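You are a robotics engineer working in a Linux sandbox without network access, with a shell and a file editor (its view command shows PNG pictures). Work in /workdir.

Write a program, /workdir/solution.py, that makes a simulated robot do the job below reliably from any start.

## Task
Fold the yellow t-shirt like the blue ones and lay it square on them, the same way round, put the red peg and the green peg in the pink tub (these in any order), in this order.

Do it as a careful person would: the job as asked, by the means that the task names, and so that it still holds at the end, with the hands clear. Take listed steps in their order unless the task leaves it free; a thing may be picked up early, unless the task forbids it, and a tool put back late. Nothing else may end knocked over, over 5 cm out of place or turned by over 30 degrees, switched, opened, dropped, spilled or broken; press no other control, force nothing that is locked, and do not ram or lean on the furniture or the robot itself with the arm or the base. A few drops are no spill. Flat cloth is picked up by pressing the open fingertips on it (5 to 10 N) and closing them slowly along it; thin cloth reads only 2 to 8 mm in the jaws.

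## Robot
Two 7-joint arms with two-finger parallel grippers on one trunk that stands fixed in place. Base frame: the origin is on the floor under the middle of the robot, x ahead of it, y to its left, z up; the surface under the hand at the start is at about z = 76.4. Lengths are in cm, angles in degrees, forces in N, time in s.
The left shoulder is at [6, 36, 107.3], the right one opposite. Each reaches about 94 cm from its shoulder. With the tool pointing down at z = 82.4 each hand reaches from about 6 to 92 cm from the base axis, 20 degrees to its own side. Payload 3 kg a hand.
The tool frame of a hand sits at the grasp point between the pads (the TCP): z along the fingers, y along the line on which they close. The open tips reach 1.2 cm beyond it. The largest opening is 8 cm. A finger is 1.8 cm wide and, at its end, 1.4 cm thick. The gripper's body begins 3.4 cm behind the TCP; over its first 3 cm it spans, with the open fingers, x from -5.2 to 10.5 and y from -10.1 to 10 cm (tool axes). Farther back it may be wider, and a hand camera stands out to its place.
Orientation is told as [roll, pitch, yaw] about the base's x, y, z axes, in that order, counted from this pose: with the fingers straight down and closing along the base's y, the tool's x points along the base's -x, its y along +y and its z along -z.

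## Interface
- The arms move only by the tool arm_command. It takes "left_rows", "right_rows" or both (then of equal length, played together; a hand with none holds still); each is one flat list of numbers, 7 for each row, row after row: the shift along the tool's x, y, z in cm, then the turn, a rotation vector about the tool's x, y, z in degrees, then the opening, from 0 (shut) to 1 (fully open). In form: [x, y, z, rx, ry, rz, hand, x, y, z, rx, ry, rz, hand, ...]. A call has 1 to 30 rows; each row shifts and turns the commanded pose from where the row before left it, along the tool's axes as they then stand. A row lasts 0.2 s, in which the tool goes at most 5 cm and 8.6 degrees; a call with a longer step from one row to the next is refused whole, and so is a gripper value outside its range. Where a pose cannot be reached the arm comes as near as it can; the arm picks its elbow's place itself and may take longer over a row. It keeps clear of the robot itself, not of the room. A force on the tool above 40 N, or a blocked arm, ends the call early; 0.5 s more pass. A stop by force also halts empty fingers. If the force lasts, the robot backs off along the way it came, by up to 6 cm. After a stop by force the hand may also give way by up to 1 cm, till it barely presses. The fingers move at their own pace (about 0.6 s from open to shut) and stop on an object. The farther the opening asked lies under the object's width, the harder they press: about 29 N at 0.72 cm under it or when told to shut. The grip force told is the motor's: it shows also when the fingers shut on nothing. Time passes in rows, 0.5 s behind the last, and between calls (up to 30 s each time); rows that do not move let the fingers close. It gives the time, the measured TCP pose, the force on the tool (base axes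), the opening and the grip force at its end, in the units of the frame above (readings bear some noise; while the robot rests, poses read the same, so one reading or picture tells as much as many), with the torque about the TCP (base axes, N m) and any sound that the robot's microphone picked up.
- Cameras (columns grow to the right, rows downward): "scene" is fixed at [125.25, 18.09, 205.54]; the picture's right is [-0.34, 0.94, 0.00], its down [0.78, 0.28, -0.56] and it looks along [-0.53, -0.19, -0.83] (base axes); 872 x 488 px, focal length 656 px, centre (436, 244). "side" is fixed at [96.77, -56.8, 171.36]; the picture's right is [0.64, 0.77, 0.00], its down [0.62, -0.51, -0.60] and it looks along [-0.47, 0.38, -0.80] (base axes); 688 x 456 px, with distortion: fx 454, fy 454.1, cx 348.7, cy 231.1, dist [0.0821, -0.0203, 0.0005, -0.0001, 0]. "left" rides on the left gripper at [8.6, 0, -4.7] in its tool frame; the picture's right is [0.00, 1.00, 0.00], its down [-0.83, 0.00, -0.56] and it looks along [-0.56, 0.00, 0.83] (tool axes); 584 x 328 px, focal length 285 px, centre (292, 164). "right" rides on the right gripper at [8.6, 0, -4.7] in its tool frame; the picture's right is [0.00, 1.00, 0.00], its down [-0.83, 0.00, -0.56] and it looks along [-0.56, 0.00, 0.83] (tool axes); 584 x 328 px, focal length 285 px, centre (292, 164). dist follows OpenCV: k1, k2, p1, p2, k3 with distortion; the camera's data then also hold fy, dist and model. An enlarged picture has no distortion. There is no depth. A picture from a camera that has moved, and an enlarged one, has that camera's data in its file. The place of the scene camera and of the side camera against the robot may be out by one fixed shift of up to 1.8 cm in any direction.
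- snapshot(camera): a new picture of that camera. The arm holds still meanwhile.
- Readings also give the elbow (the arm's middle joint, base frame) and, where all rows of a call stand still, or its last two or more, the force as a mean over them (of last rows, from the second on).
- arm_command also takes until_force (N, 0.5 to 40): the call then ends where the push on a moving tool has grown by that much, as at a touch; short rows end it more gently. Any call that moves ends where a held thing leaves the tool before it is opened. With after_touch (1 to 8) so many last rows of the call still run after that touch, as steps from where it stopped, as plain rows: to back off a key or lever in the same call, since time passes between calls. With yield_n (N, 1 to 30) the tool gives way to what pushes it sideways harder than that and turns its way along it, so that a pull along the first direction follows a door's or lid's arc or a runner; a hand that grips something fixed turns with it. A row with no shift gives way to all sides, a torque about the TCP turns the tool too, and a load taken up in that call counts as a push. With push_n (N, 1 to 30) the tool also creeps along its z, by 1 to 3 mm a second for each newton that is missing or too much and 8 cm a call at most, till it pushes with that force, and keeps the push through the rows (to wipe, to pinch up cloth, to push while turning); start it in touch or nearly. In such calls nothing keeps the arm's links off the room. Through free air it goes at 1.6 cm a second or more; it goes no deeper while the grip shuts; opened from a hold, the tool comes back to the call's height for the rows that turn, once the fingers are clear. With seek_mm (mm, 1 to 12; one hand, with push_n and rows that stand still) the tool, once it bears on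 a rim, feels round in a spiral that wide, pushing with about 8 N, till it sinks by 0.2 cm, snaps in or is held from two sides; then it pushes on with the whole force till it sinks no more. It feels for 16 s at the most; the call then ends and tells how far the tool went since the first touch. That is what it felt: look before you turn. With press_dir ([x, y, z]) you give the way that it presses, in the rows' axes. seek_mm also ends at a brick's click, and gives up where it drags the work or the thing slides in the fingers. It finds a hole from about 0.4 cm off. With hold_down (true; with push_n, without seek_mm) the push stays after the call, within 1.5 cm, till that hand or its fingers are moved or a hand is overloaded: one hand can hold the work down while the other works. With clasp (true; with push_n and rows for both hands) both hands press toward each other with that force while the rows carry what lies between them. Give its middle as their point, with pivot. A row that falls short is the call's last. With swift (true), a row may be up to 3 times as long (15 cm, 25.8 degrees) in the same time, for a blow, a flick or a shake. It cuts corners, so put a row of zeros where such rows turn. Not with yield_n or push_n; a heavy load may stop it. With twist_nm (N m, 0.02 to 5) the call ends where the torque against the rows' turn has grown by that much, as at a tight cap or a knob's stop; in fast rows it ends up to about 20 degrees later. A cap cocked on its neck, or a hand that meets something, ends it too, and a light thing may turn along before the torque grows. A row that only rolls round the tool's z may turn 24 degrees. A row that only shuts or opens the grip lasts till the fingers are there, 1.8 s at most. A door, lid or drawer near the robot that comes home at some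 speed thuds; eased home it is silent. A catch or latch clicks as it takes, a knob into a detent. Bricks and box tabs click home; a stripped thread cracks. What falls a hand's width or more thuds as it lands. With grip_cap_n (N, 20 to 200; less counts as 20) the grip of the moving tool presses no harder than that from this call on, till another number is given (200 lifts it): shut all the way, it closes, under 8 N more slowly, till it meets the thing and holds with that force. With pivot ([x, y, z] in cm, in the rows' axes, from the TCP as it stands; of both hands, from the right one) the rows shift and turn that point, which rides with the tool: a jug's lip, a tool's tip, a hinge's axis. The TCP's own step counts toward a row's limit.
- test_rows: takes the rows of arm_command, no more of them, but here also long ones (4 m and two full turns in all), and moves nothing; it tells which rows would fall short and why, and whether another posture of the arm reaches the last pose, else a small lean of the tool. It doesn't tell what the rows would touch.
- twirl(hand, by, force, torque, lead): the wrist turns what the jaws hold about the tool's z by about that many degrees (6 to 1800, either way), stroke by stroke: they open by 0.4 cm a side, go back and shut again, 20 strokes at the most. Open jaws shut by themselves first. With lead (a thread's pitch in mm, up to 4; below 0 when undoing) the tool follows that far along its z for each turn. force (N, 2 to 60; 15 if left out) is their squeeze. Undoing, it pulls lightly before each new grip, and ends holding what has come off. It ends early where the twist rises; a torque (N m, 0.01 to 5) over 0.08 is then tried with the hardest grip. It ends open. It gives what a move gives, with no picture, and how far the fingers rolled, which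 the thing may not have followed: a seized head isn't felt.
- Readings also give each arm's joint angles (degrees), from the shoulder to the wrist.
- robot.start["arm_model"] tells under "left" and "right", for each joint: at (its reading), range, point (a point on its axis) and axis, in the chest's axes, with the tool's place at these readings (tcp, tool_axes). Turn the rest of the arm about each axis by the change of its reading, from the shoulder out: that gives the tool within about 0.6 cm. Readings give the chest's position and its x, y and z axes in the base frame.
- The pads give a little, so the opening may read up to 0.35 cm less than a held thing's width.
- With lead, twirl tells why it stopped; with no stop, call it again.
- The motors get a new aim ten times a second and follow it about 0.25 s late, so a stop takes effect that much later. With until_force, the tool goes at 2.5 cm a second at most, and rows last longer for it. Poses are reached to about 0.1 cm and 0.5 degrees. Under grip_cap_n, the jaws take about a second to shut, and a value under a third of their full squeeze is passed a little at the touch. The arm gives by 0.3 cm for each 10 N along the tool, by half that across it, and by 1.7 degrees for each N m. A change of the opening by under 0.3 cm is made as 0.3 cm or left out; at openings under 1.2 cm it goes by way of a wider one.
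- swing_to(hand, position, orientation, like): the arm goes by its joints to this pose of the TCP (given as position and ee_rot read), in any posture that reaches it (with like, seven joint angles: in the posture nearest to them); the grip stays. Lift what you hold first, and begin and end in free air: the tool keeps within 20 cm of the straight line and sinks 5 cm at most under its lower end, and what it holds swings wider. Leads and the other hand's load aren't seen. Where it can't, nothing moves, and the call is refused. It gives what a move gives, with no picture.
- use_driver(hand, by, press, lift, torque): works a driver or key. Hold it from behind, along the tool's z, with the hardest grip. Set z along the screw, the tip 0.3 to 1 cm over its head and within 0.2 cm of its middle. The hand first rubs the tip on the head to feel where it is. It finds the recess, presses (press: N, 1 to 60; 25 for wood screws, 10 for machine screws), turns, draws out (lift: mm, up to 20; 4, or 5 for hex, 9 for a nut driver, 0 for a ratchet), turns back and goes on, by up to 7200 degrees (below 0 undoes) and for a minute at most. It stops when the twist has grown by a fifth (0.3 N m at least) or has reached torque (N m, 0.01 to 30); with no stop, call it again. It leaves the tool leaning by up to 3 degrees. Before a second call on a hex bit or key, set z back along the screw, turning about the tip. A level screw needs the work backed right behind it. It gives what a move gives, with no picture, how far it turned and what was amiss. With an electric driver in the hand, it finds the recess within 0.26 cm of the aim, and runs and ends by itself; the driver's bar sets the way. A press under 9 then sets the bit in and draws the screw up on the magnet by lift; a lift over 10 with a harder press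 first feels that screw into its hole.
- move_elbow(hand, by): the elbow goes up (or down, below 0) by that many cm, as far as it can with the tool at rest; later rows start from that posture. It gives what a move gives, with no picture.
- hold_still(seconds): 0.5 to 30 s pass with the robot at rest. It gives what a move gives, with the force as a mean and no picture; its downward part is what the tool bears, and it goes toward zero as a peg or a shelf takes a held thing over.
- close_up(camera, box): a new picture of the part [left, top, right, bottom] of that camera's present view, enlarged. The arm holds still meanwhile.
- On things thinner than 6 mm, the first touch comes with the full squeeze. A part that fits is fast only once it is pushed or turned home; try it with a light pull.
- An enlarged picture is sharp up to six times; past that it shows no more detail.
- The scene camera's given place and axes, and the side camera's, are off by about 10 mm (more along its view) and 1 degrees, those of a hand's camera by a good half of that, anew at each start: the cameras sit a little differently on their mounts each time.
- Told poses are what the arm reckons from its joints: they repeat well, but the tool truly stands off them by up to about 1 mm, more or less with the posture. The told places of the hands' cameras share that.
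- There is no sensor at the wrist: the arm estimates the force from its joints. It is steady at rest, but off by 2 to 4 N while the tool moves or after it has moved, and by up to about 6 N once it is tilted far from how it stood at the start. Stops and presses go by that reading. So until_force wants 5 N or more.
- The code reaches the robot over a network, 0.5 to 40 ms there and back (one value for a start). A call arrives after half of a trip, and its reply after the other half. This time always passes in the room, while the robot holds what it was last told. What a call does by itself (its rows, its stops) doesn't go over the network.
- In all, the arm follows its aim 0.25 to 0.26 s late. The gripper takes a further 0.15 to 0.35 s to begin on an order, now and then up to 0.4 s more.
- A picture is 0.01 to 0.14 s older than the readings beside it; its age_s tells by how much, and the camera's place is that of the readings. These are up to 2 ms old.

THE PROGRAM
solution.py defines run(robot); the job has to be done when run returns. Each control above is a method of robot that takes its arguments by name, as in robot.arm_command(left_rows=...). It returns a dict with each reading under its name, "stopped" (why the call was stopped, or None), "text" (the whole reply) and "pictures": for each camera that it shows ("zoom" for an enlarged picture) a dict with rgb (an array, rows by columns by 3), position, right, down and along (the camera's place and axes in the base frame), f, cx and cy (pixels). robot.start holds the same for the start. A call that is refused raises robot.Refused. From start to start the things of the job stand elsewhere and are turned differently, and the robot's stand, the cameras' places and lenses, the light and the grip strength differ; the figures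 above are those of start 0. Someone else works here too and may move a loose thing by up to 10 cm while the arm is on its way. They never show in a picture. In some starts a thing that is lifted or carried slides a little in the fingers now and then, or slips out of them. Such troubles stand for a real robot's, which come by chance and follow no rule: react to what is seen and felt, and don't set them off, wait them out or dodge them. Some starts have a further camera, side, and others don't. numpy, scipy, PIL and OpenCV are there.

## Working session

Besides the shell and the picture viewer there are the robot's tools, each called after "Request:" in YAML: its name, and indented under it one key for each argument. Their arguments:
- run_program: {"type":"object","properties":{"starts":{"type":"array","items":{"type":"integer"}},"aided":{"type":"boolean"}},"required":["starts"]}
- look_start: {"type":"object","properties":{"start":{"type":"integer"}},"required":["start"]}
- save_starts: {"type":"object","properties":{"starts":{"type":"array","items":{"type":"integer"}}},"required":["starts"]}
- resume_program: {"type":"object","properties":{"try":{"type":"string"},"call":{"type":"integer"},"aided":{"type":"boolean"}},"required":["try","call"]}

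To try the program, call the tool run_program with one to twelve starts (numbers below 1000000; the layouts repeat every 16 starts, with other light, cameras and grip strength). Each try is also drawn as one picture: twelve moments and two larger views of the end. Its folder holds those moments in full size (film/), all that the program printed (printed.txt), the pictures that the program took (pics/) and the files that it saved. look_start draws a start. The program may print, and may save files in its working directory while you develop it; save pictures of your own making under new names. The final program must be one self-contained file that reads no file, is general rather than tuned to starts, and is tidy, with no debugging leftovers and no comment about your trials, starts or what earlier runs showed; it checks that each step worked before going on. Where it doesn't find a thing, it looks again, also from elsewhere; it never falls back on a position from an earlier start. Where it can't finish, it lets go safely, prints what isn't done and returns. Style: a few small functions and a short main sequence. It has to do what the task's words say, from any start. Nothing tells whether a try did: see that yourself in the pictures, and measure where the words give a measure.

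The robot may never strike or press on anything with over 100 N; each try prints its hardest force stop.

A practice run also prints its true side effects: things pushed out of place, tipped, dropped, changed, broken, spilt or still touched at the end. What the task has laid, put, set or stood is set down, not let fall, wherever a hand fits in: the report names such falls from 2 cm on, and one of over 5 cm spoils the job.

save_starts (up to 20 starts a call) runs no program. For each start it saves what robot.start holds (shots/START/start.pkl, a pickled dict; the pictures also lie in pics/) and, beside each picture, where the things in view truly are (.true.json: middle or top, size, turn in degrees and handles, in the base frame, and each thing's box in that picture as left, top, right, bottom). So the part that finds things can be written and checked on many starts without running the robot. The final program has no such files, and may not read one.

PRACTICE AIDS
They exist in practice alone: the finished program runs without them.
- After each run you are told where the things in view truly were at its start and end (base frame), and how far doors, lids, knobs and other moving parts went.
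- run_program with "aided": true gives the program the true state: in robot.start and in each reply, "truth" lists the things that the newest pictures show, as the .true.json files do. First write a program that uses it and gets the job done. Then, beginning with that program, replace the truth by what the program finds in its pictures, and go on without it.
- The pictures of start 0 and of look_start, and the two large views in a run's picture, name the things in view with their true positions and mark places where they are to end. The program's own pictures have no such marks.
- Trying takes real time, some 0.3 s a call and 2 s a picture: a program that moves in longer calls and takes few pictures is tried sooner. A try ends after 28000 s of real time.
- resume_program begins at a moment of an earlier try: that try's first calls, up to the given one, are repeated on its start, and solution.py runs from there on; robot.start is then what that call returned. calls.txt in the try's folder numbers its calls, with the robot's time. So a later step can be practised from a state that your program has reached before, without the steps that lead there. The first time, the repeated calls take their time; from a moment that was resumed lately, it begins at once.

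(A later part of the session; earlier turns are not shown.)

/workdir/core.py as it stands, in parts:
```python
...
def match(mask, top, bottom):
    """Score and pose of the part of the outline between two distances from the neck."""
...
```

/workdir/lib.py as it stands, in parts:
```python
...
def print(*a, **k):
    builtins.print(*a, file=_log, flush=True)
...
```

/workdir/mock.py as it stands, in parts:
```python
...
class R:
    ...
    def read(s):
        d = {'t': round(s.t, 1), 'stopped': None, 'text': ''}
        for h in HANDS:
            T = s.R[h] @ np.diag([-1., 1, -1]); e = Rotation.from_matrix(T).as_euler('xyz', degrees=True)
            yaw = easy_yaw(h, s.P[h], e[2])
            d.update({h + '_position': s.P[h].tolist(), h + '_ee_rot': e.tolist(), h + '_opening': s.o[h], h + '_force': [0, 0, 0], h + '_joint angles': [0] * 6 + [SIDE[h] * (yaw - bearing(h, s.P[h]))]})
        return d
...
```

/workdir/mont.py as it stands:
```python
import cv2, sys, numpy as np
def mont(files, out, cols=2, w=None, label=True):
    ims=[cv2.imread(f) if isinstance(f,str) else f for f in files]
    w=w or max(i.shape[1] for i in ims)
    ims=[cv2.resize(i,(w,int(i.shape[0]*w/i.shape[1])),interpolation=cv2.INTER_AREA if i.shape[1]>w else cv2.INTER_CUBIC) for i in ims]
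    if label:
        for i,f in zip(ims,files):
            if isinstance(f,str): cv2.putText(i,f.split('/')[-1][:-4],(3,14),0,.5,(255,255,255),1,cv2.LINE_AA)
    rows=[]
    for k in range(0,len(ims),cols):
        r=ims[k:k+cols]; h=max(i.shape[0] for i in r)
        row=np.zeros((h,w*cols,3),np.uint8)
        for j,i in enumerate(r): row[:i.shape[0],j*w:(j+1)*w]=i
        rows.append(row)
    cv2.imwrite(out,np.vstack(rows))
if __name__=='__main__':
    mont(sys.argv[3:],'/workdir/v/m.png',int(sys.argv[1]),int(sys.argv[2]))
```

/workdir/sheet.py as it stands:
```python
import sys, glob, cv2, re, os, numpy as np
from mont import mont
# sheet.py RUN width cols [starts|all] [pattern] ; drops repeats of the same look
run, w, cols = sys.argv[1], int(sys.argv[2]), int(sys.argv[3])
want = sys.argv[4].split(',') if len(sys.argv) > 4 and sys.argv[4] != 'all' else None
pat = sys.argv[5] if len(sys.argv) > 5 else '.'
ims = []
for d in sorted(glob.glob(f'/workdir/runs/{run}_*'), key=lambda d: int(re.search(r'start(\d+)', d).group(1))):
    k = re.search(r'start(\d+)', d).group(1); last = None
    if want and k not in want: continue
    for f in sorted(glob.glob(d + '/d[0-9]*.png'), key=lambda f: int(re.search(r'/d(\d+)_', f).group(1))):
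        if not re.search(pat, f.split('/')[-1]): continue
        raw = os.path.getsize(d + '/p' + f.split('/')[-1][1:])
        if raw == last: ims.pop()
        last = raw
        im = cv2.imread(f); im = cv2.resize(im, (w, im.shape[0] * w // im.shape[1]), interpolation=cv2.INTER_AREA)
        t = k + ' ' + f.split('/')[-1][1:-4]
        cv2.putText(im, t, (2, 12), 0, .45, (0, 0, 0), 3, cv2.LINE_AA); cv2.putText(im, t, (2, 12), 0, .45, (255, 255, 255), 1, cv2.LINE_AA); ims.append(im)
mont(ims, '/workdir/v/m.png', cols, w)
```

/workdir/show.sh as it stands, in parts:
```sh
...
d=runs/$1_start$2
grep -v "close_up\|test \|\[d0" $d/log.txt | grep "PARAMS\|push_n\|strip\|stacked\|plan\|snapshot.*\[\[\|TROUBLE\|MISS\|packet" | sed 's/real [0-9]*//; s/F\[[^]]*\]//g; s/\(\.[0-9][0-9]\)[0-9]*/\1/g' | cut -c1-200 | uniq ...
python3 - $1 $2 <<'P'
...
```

View /workdir/v/m.png

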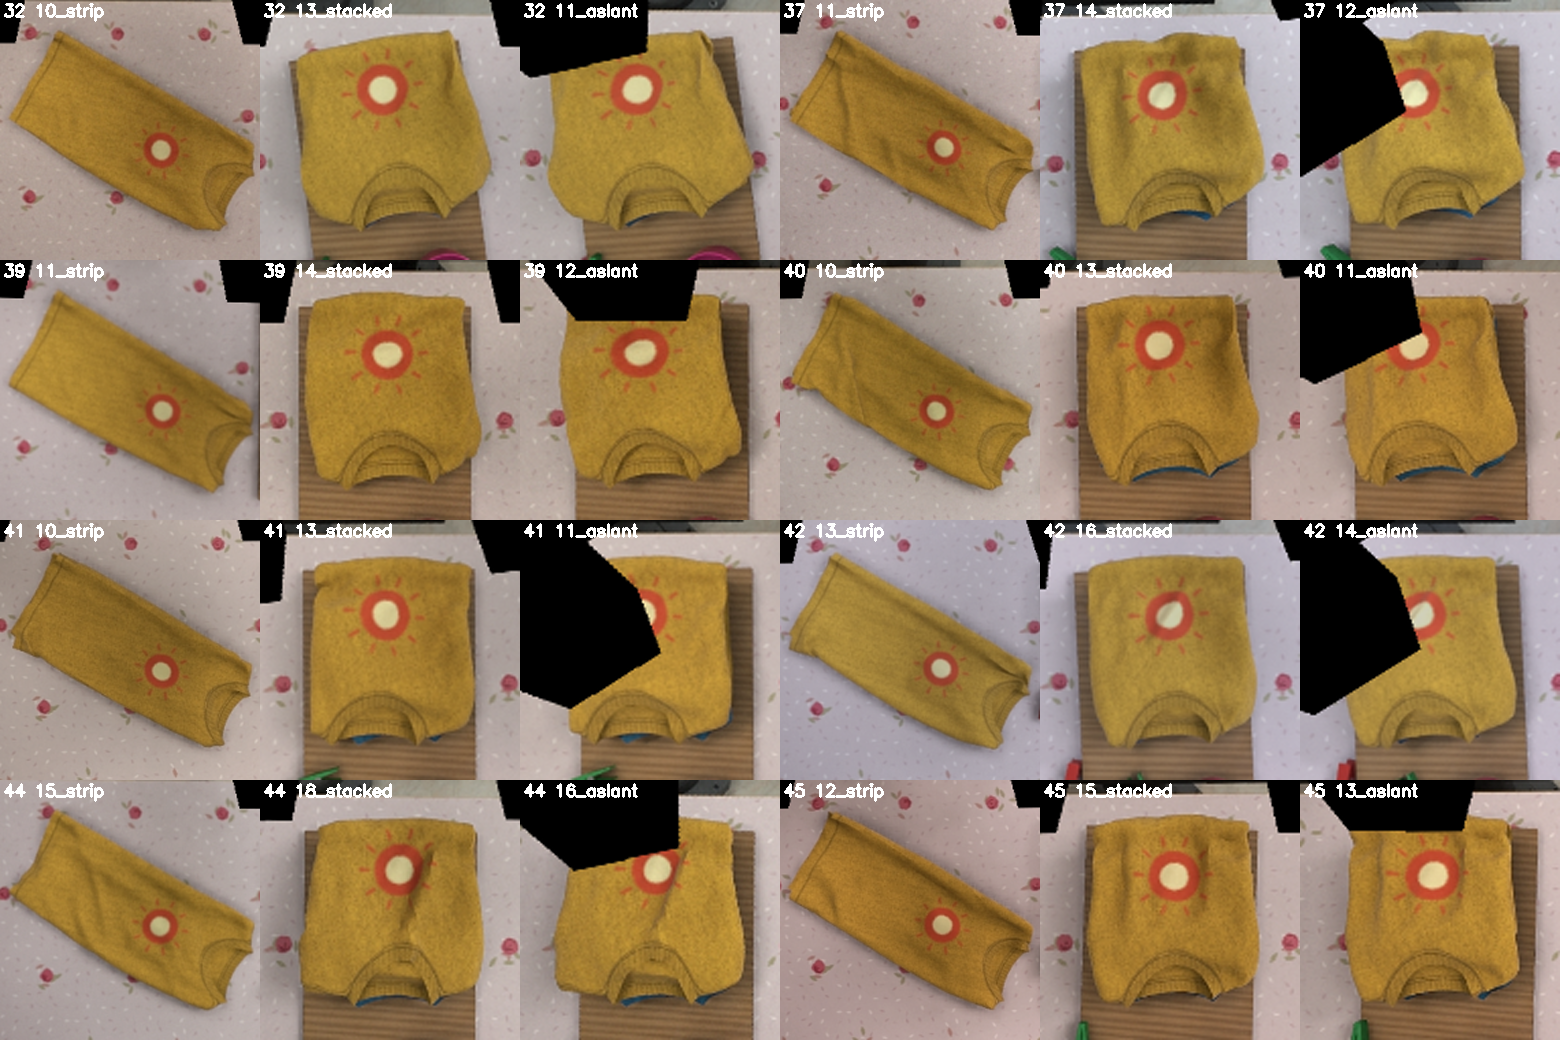

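```bash
cd /workdir && cat > ev.py <<'E'
import sys,re
run=sys.argv[1]; pat=sys.argv[2]
for k in sys.argv[3:]:
    L=open(f'runs/{run}_start{k}/log.txt').read().split('\n'); plan=mark=None; shown=set(); print('==',k)
    for i,l in enumerate(L):
        if l.startswith('   plan'): plan=l
        if re.match(r'\s+\[d\d+',l): mark=l.strip()
        if re.search(pat,l) and l.startswith('#') and ' t=' in l and (mark,plan) not in shown:
            shown.add((mark,plan))
            print(mark,re.sub(r'\.0|,','',plan)[3:200])
            l=re.sub(r'real \d+ |\(the readings are from after the stop\); the commanded pose is now the measured one|out of reach, approached as far as the arm can|the force on the tool passed its limit ','',l)
            print('   ',re.sub(r' +',' ',l)[:340])
E
python3 ev.py 023 'passed its limit' 35 37 41 45; python3 ev.py 023 'out of reach' 41 38 46 39 45; grep -h "UNWIND" runs/023_start3[249]/log.txt | head -8;  grep -B1 -A4 -m1 UNWIND runs/023_start32/log.txt | cut -c1-220
```

```text
== 35
[d15_tips] plan (0 0) [('l' [47 9 78 -94 0 0] [77 11 79 -114 0 0]) ('r' [44 -40 78 86 0 0] [57 -33 79 66 -0 -0])]
    #145 t=408.6 l17: [46.9 9. 77.9] [ 0. -0. -94.] F[0.4 0. 2.4] o2.88 j[-79 -52 119] r17: [ 43.5 -39.5 77.6] [ 0. 0. 86.] F[-0.5 0.9 -2.1] o3.18 j[-6 16 0] {'push_n': 8} stopped in row 11 (right hand): at 40 N stopped in row 11 (right hand): at 40 N 
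[d16_tips] plan (0 0) [('l' [47 8 78 -94 0 0] [76 12 79 -102 0 0]) ('r' [44 -39 78 -94 0 0] [66 -34 79 -102 0 0])]
    #160 t=448.4 l17: [47.1 8.5 77.8] [ 0. -0. -94.] F[-0.2 -0.1 2.8] o1.32 j[-82 -49 122] r17: [ 43.6 -39. 77.6] [ -0. -0. -94.] F[ 0.3 -1.4 0.5] o1.35 j[-32 17 19] {'push_n': 8} stopped in row 14 (right hand): at 40 N stopped in row 14 (right hand): at 40 N 
[d19_tips] plan (0 0) [('l' [47 9 78 -91 0 0] [77 11 79 -114 0 0]) ('r' [46 -40 78 89 0 0] [57 -33 79 66 -0 -0])]
    #202 t=594.9 l17: [46.8 8.8 77.6] [ 0. 0. -91.] F[0.5 2. 1.4] o1.74 j[28 25 4] r17: [ 45.6 -39.7 77.9] [-0. 0. 88.] F[-1.6 -1.2 0.9] o1.83 j[ 2 17 -5] {'push_n': 8} stopped in row 13 (left hand): at 40 N stopped in row 13 (left hand): at 40 N 
== 37
[d20_tips] plan (0 0) [('l' [56 20 78 -68 0 0] [63 20 79 -90 0 0]) ('r' [71 -19 78 -68 0 0] [63 -21 79 -90 0 0])]
    #162 t=427.8 l17: [56. 19.5 77.9] [ -0. 0. -68.] F[0.5 0.2 2.6] o2.77 j[-90 -71 110] r17: [ 71.3 -19. 77.7] [ 0. 0. -69.] F[0.5 1.2 0.6] o2.92 j[15 46 -1] {'push_n': 8} stopped in row 11 (right hand): at 40 N stopped in row 11 (right hand): at 40 N 
== 41
[d28_tips] plan (0 0) [('l' [40 24 78 -90 0 8] [63 22 79 -90 0 8]) ('r' [40 -21 78 -81 0 0] [63 -22 79 -90 0 0])]
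    #211 t=538.3 l17: [40. 23.8 77.8] [ 0. 8. -90.] F[-0.3 0.9 0.4] o2.85 j[-13 16 25] r17: [ 39.8 -20.9 77.9] [ 0. 0. -81.] F[ 0.5 -0.6 2.2] o2.81 j[32 14 -5] {'push_n': 8} stopped in row 11 (left hand): at 40 N stopped in row 11 (left hand): at 40 N 
[d31_tips] plan (0 0) [('l' [40 24 78 -91 0 8] [63 22 79 -90 0 8]) ('r' [40 -21 78 -81 0 0] [63 -23 79 -90 0 0])]
    #229 t=593.5 l17: [40.2 24.1 77.8] [ 0. 8. -91.] F[-0.6 -0.4 -1.4] o2.89 j[-14 17 26] r17: [ 39.7 -21. 78. ] [ 0. -0. -81.] F[0.3 0.1 2.7] o2.77 j[29 14 -3] {'push_n': 8} stopped in row 11 (left hand): at 40 N stopped in row 11 (left hand): at 40 N 
[d33_tips] plan (0 0) [('l' [40 24 78 -103 2 8] [63 23 79 -90 0 8]) ('r' [30 -22 78 -74 2 -6] [63 -23 79 -90 0 0])]
    #247 t=631.2 l17: [40.2 23.4 77.8] [ -0. 8. -103.] F[-0.1 0.5 -0.2] o1.41 j[-16 18 28] r17: [ 29.8 -21.9 78. ] [ 0. -6. -75.] F[-0.9 -1.1 2.5] o1.33 j[-101 -12 148] {'push_n': 8} stopped in row 14 (left hand): at 40 N stopped in row 14 (left hand): at 40 N 
== 45
[d07_tips] plan (0 0) [('l' [40 -10 78 -106 2 8] [68 -10 79 -102 3 7]) ('r' [28 -55 78 -106 -2 -8] [58 -55 79 -102 -2 -8])]
    #67 t=113.5 l17: [40.5 -9.7 77.7] [ 0. 8. -106.] F[ 0.8 -1. 1. ] o0.44 j[-59 -83 105] r17: [ 27.9 -54.8 78.1] [ 0. -8. -106.] F[-0.1 -0.2 4.2] o0.44 j[-164 -18 149] {'push_n': 8} stopped in row 17 (left hand): at 40 N stopped in row 17 (left hand): at 40 N 
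== 41
[d18_tips] plan (0 0) [('l' [40 18 78 -102 0 0] [63 21 79 -90 0 0]) ('r' [31 -24 78 -78 1 -4] [63 -21 79 -90 0 0])]
    #134 t=353.8 l3: [39.7 17.5 85.6] [ -0. -0. -103.] F[-1.6 0.7 0.5] o3.4 j[12 -1 17] r3: [ 30.8 -22.7 87.7] [ -4. -5. -77.] F[0.6 0.3 0.5] o3.37 j[ 41 -21 -15] right hand : row 1 (row 1: joint 4, 7 at its end (1 is at the shoulder); short by 2.2 cm and 1.0 degrees)
[d20_tips] plan (0 0) [('l' [40 17 78 -102 0 0] [63 20 79 -90 0 0]) ('r' [31 -24 78 -78 1 -4] [63 -21 79 -90 0 0])]
    #150 t=380.4 l3: [39.8 17.2 85.5] [ 0. -0. -102.] F[-0.2 0. -0.1] o3.44 j[10 0 19] r3: [ 30.8 -22.7 87.7] [ -4. -5. -76.] F[0.8 0.4 0.2] o3.44 j[ 40 -21 -14] right hand : row 1 (row 1: joint 4, 7 at its end (1 is at the shoulder); short by 2.1 cm and 1.0 degrees)
[d22_tips] plan (0 0) [('l' [40 18 78 -102 0 0] [63 21 79 -90 0 0]) ('r' [31 -24 78 -78 1 -4] [63 -21 79 -90 0 0])]
    #166 t=406.8 l3: [39.7 17.8 85.6] [ 0. 0. -102.] F[ 0.1 -0.1 -0.1] o3.44 j[ 7 -1 21] r3: [ 30.8 -22.7 87.7] [ -4. -5. -77.] F[-0.8 -2.4 0.6] o3.4 j[ 40 -21 -14] right hand : row 1 (row 1: joint 4, 7 at its end (1 is at the shoulder); short by 2.1 cm and 1.0 degrees)
== 38
[d17_tips] plan (0 0) [('l' [45 13 78 -106 0 0] [66 16 79 -90 0 0]) ('r' [34 -27 78 74 0 0] [66 -25 79 90 0 0])]
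    #148 t=408.9 l3: [45. 13. 78.9] [ 0. 0. -106.] F[0.1 0.1 1. ] o3.41 j[-21 29 43] r3: [ 33.8 -27.3 81. ] [ 1. 0. 74.] F[-1. 0.3 0.6] o3.35 j[ 88 -2 -75] right hand : row 3 (row 3: joint 4 at its end (1 is at the shoulder); short by 2.1 cm and 1.0 degrees)
== 46
[d09_tips] plan (0 1) [('l' [39 -24 78 -86 0 -0] [63 -19 79 -90 4 -4]) ('r' [42 -68 78 -36 6 -5] [63 -64 79 -90 0 -8])]
    #81 t=207.3 l30: [ 29.3 -18.2 108.5] [ -0. 0. -90.] F[ 0.9 -0.4 -0.7] o0.48 j[-59 -12 122] r30: [ 27.3 -64.7 108.4] [ -0. -8. -90.] F[ 0.2 1.2 -0.9] o0.2 j[-69 -41 16] left hand : row 15 (row 15: the arm would meet the other arm; short by 1.9 cm and 0.0 degrees)
[d10_side] plan (0 0) [('l' [39 -38 78 -226 8 -9] [70 -21 79 -240 24 -21]) ('r' [60 -60 78 134 0 0] [70 -52 79 90 0 -0])]
    #90 t=232.8 l5: [ 38.1 -35.9 107.8] [ 1. 13. 134.] F[ 1.3 -0.6 -0.1] o4.45 j[37 50 54] left hand : row 5 (row 5: the arm would meet the other arm; short by 0.5 cm and 0.0 degrees)
[d16_side] plan (0 0) [('l' [41 -35 78 -228 4 -4] [70 -21 79 -240 25 -23]) ('r' [61 -57 78 132 0 0] [70 -52 79 90 0 -0])]
    #147 t=412.6 l7: [ 69.2 -20.5 79.6] [-10. 25. 119.] F[-0.2 0. -1.5] o0.34 j[-127 -70 162] r7: [ 70.5 -51.9 79. ] [ 0. 0. 90.] F[-1.7 0.1 1.7] o0.78 j[-7 43 -7] left hand : row 7 (row 7: joint 3, 7 at its end (1 is at the shoulder); short by 1.7 cm and 7.0 degrees)
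[d21_side] plan (0 0) [('l' [39 -38 78 -220 11 -9] [70 -21 79 -240 25 -23]) ('r' [60 -56 78 140 0 0] [70 -52 79 90 0 -0])]
    #201 t=573.4 l9: [ 69.3 -20.5 79.7] [-10. 26. 118.] F[-0.4 -2.5 -0.7] o0.31 j[-127 -70 162] r9: [ 70.6 -51.9 79. ] [ 0. 0. 90.] F[-2.8 3.8 1.3] o0.34 j[-5 43 -9] left hand : row 9 (row 9: joint 3, 7 at its end (1 is at the shoulder); short by 1.6 cm and 7.0 degrees)
== 39
[d10_first] plan (0 0) [('l' [53 -17 78 -94 -0 -0] [50 -16 79 -120 0 0]) ('r' [51 -53 78 86 0 0] [32 -48 79 60 -0 0])]
    #95 t=241.7 l3: [ 50.3 -16.3 81.3] [ 0. -0. -120.] F[-0.8 1. -0.3] o3.19 j[-96 -54 139] r3: [ 32.1 -47.9 80.3] [ 1. 0. 60.] F[ 1. -1.5 -1.5] o3.22 j[-80 2 50] right hand : row 1 (row 1: joint 4 at its end (1 is at the shoulder); short by 1.0 cm and 1.0 degrees)
== 45
[d11_first] plan (0 0) [('l' [51 -12 78 -91 -0 -0] [50 -10 79 -120 0 0]) ('r' [51 -47 78 89 0 0] [32 -41 79 60 -6 1])]
    #110 t=240.4 l3: [50.3 -9.6 81.3] [ 0. -0. -120.] F[ 1.8 -0.2 0.3] o3.2 j[-82 -61 119] r3: [ 32.2 -41. 79.3] [ 6. 2. 60.] F[-0.9 -1.3 0.1] o3.25 j[-62 3 45] right hand : row 1 (row 1: joint 4 at its end (1 is at the shoulder); short by 2.1 cm and 1.0 degrees)
   UNWIND left [66.1, 21.3, -33.5, 124.0, 18.3, 39.6, -73.9]
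   UNWIND right [101.7, -73.6, -90.9, 134.7, -78.8, 78.0, -36.4]
   UNWIND right [999]
   UNWIND left [125.3, 60.7, -88.8, 142.3, 72.1, 66.2, -98.7]
   UNWIND right [-60.8, -54.2, 100.9, 125.5, 63.9, 62.1, 36.8]
   UNWIND right [-68.5, -43.1, 112.3, 120.2, 51.7, 53.6, 42.7]
   UNWIND right [162.7, -82.7, -90.5, 113.2, -83.2, 86.6, -151.6]
   UNWIND right [69.0, -19.0, -122.0, 132.4, -25.2, 40.2, 2.7]
#44 t=100.5 real 587 l14: [53.3  5.6 88.8] [ -0.   0. -94.] F[ 1.4 -0.2 -1.3] o3.37 j[ 66  21 -34] r14: [ 49.7 -37.1  88.9] [ 0.  0. 85.] F[ 0.1 -1.6 -1. ] o3.4 j[ 52   1 -53]  
   UNWIND left [66.1, 21.3, -33.5, 124.0, 18.3, 39.6, -73.9]
#45 t=102.8 real 590 l5: [ 53.3   5.5 108.2] [ -0.   0. -94.] F[ 2.  -0.7  0.1] o3.37 j[ 68   3 -36]  
#46 t=105.6 real 593 l0: [ 53.3   5.5 108.2] [ -0.   0. -94.] F[ 0.9 -0.6 -0.4] o3.37 j[ 9  2 24] {'hand': 'left', 'position': [53.31, 5.52, 108.21], 'orientation': [-0.1, 0.1, -94.1], 'like': [np.float64(-32.73277938146
#47 t=107.1 real 594 l5: [53.3  5.5 88.8] [ -0.   0. -94.] F[ 1.9 -1.1 -0.2] o3.37 j[11 19 22]  
#48 t=108.2 real 600 l3: [53.2  5.5 79. ] [ -0.   0. -94.] F[ 0.6 -0.5  0.6] o3.37 j[15 32 16] r3: [ 50.  -37.   78.9] [ 0.  0. 86.] F[-1.3 -1.8 -0.2] o3.4 j[ 37  22 -31]  
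```

```bash
cd /workdir && python3 - <<'E'
import glob,cv2,numpy as np,re
from mont import mont
ims=[]
for k,ns in ((35,(15,16,19)),(37,(20,)),(41,(28,31,33)),(45,(7,))):
    L=open(f'runs/023_start{k}/log.txt').read()
    for n in ns:
        g=glob.glob(f'runs/023_start{k}/p{n:02d}_*.png')[0]; im=cv2.imread(g)
        seg=L[L.index(f'[d{n:02d}_'):]; l=[x for x in seg.split('\n') if 'push_n' in x][0]
        v=[np.array(a.split(),float) for a in re.findall(r'\[([-\d. ]+)\]',l)]
        im=np.clip(im*1.2,0,255).astype(np.uint8); im=cv2.resize(im,None,fx=2,fy=2,interpolation=cv2.INTER_CUBIC)
        for p,r in ((v[0],v[1]),(v[4],v[5])):
            u=np.array([np.cos(np.radians(r[2])),np.sin(np.radians(r[2]))]); w=np.array([-u[1],u[0]])
            for s in (1,-1):
                q=np.array([p[:2]+a*u+s*b*w for a,b in ((-.9,1.7),(.9,1.7),(.9,3.1),(-.9,3.1))]); cv2.polylines(im,[((q-(10,-110))*8)[:,::-1].astype(np.int32)],True,(255,0,0),1)
        r,c=(((v[0]+v[4])[:2]/2-(10,-110))*8).astype(int)+300
        im=np.pad(im,((300,300),(300,300),(0,0)))[r-150:r+150,c-265:c+265].copy(); cv2.putText(im,f'{k} {n}',(3,16),0,.6,(255,255,255),2); ims.append(im)
mont(ims,'v/m.png',3,530)
E
sed -n '/d15_tips/,/TROUBLE/p' runs/023_start35/log.txt | grep -v "no plan\|test \|d15" | sed 's/real [0-9]* //; s/(the readings.*//; s/j\[[^]]*\]//g' | cut -c1-250
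```

```text
   plan (0, 0) [('l', [47.0, 9.0, 78.0, -94.0, 0.0, 0.0], [77.0, 11.0, 79.0, -114.0, 0.0, 0.0]), ('r', [44.0, -40.0, 78.0, 86.0, 0.0, 0.0], [57.0, -33.0, 79.0, 66.0, -0.0, -0.0])]
#143 t=404.6 l14: [46.4  9.1 88.7] [ -0.   0. -94.] F[-0.2 -1.2  0.8] o3.39  r14: [ 43.5 -39.4  88.7] [ 0. -0. 86.] F[ 0.1 -1.8  0. ] o3.39   
#144 t=405.8 l3: [46.7  9.1 78.9] [ -0.   0. -94.] F[-1.   1.2  1. ] o3.39  r3: [ 43.4 -39.4  79. ] [ 0. -0. 86.] F[-2.7  2.1 -0.8] o3.39   
#145 t=408.6 l17: [46.9  9.  77.9] [  0.  -0. -94.] F[0.4 0.  2.4] o2.88  r17: [ 43.5 -39.5  77.6] [ 0.  0. 86.] F[-0.5  0.9 -2.1] o3.18  {'push_n': 8} stopped in row 11 (right hand): the force on the tool passed its limit at 40 N 
#146 t=410.5 l1: [46.9  9.  77.9] [  1.  -0. -94.] F[0.8 0.5 3.7] o0.48  r1: [ 43.5 -39.5  77.6] [ 0.  0. 86.] F[-1.   1.2 -2.2] o0.0   
   PINCH MISSED ['right']
#147 t=412.0 r2: [ 43.5 -39.5  79.4] [-0.  0. 86.] F[-0.3  0.2 -2.4] o4.38   
#148 t=415.0 r21: [ 43.5 -39.5  77.6] [ 0.  0. 86.] F[-2.  -0.2  0.2] o4.02  {'push_n': 8} stopped in row 12 (right hand): the force on the tool passed its limit at 40 N 
#149 t=416.1 r1: [ 43.5 -39.5  77.6] [ 0.  0. 86.] F[-2.3  0.8 -0.8] o0.0   
   PINCH MISSED ['right']
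#150 t=417.6 r2: [ 43.6 -39.5  79.4] [ 0.  0. 86.] F[ 0.6 -0.3 -1.7] o5.43   
TROUBLE a pinch took no cloth
```

View /workdir/v/m.png

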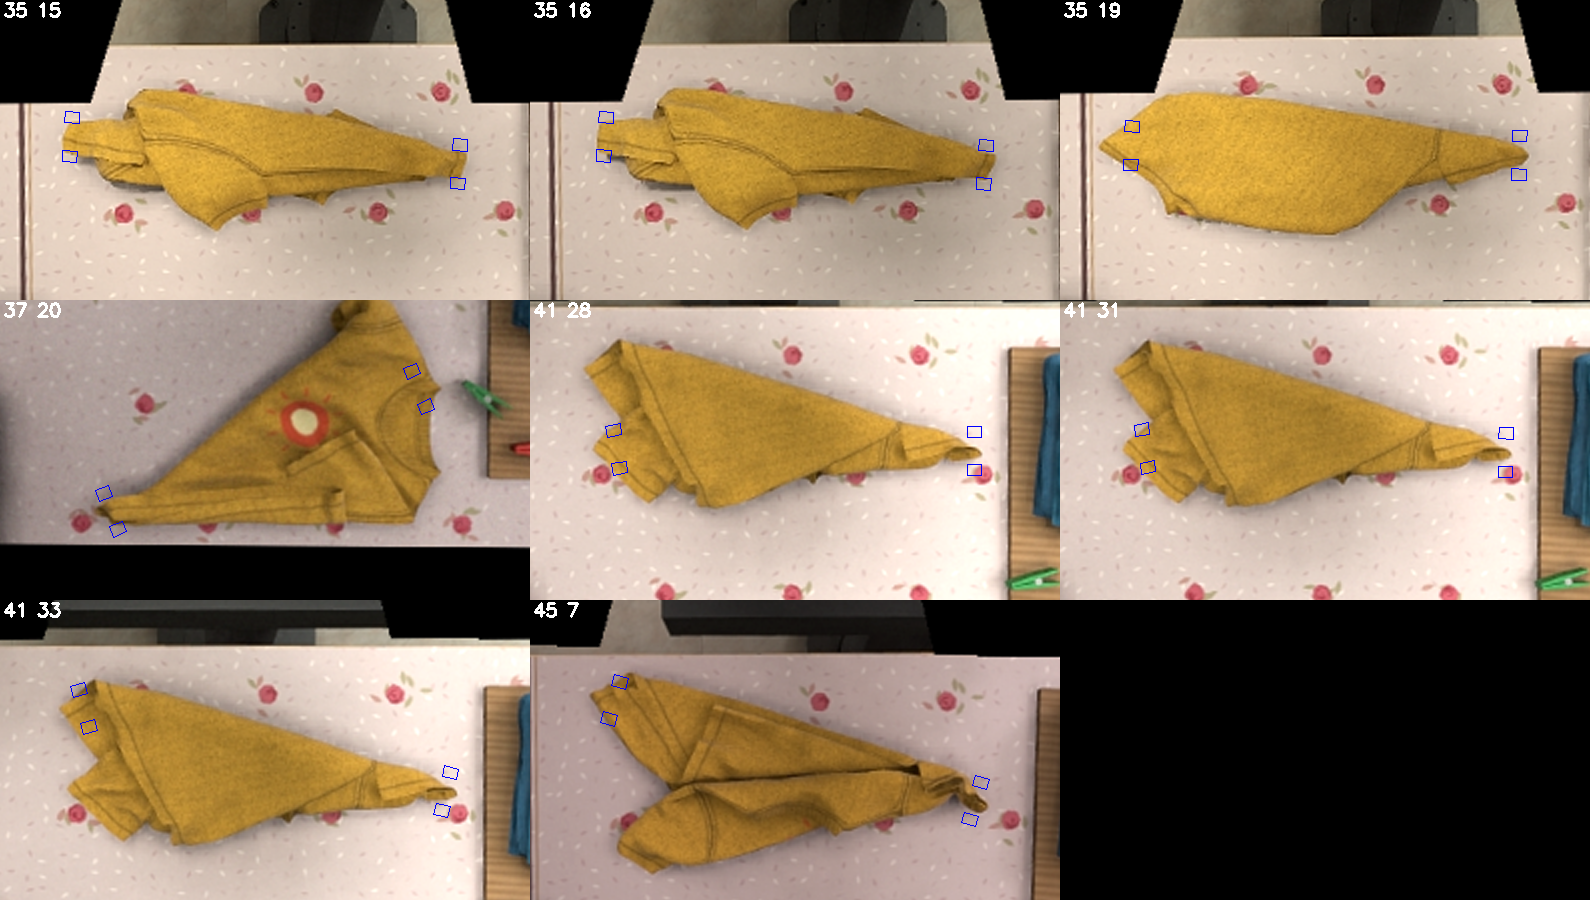

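```bash
cd /workdir && python3 sheet.py 023 200 8 34,46,44,39,38 'trail|tips|side|first'
```

```text
(no output)
```

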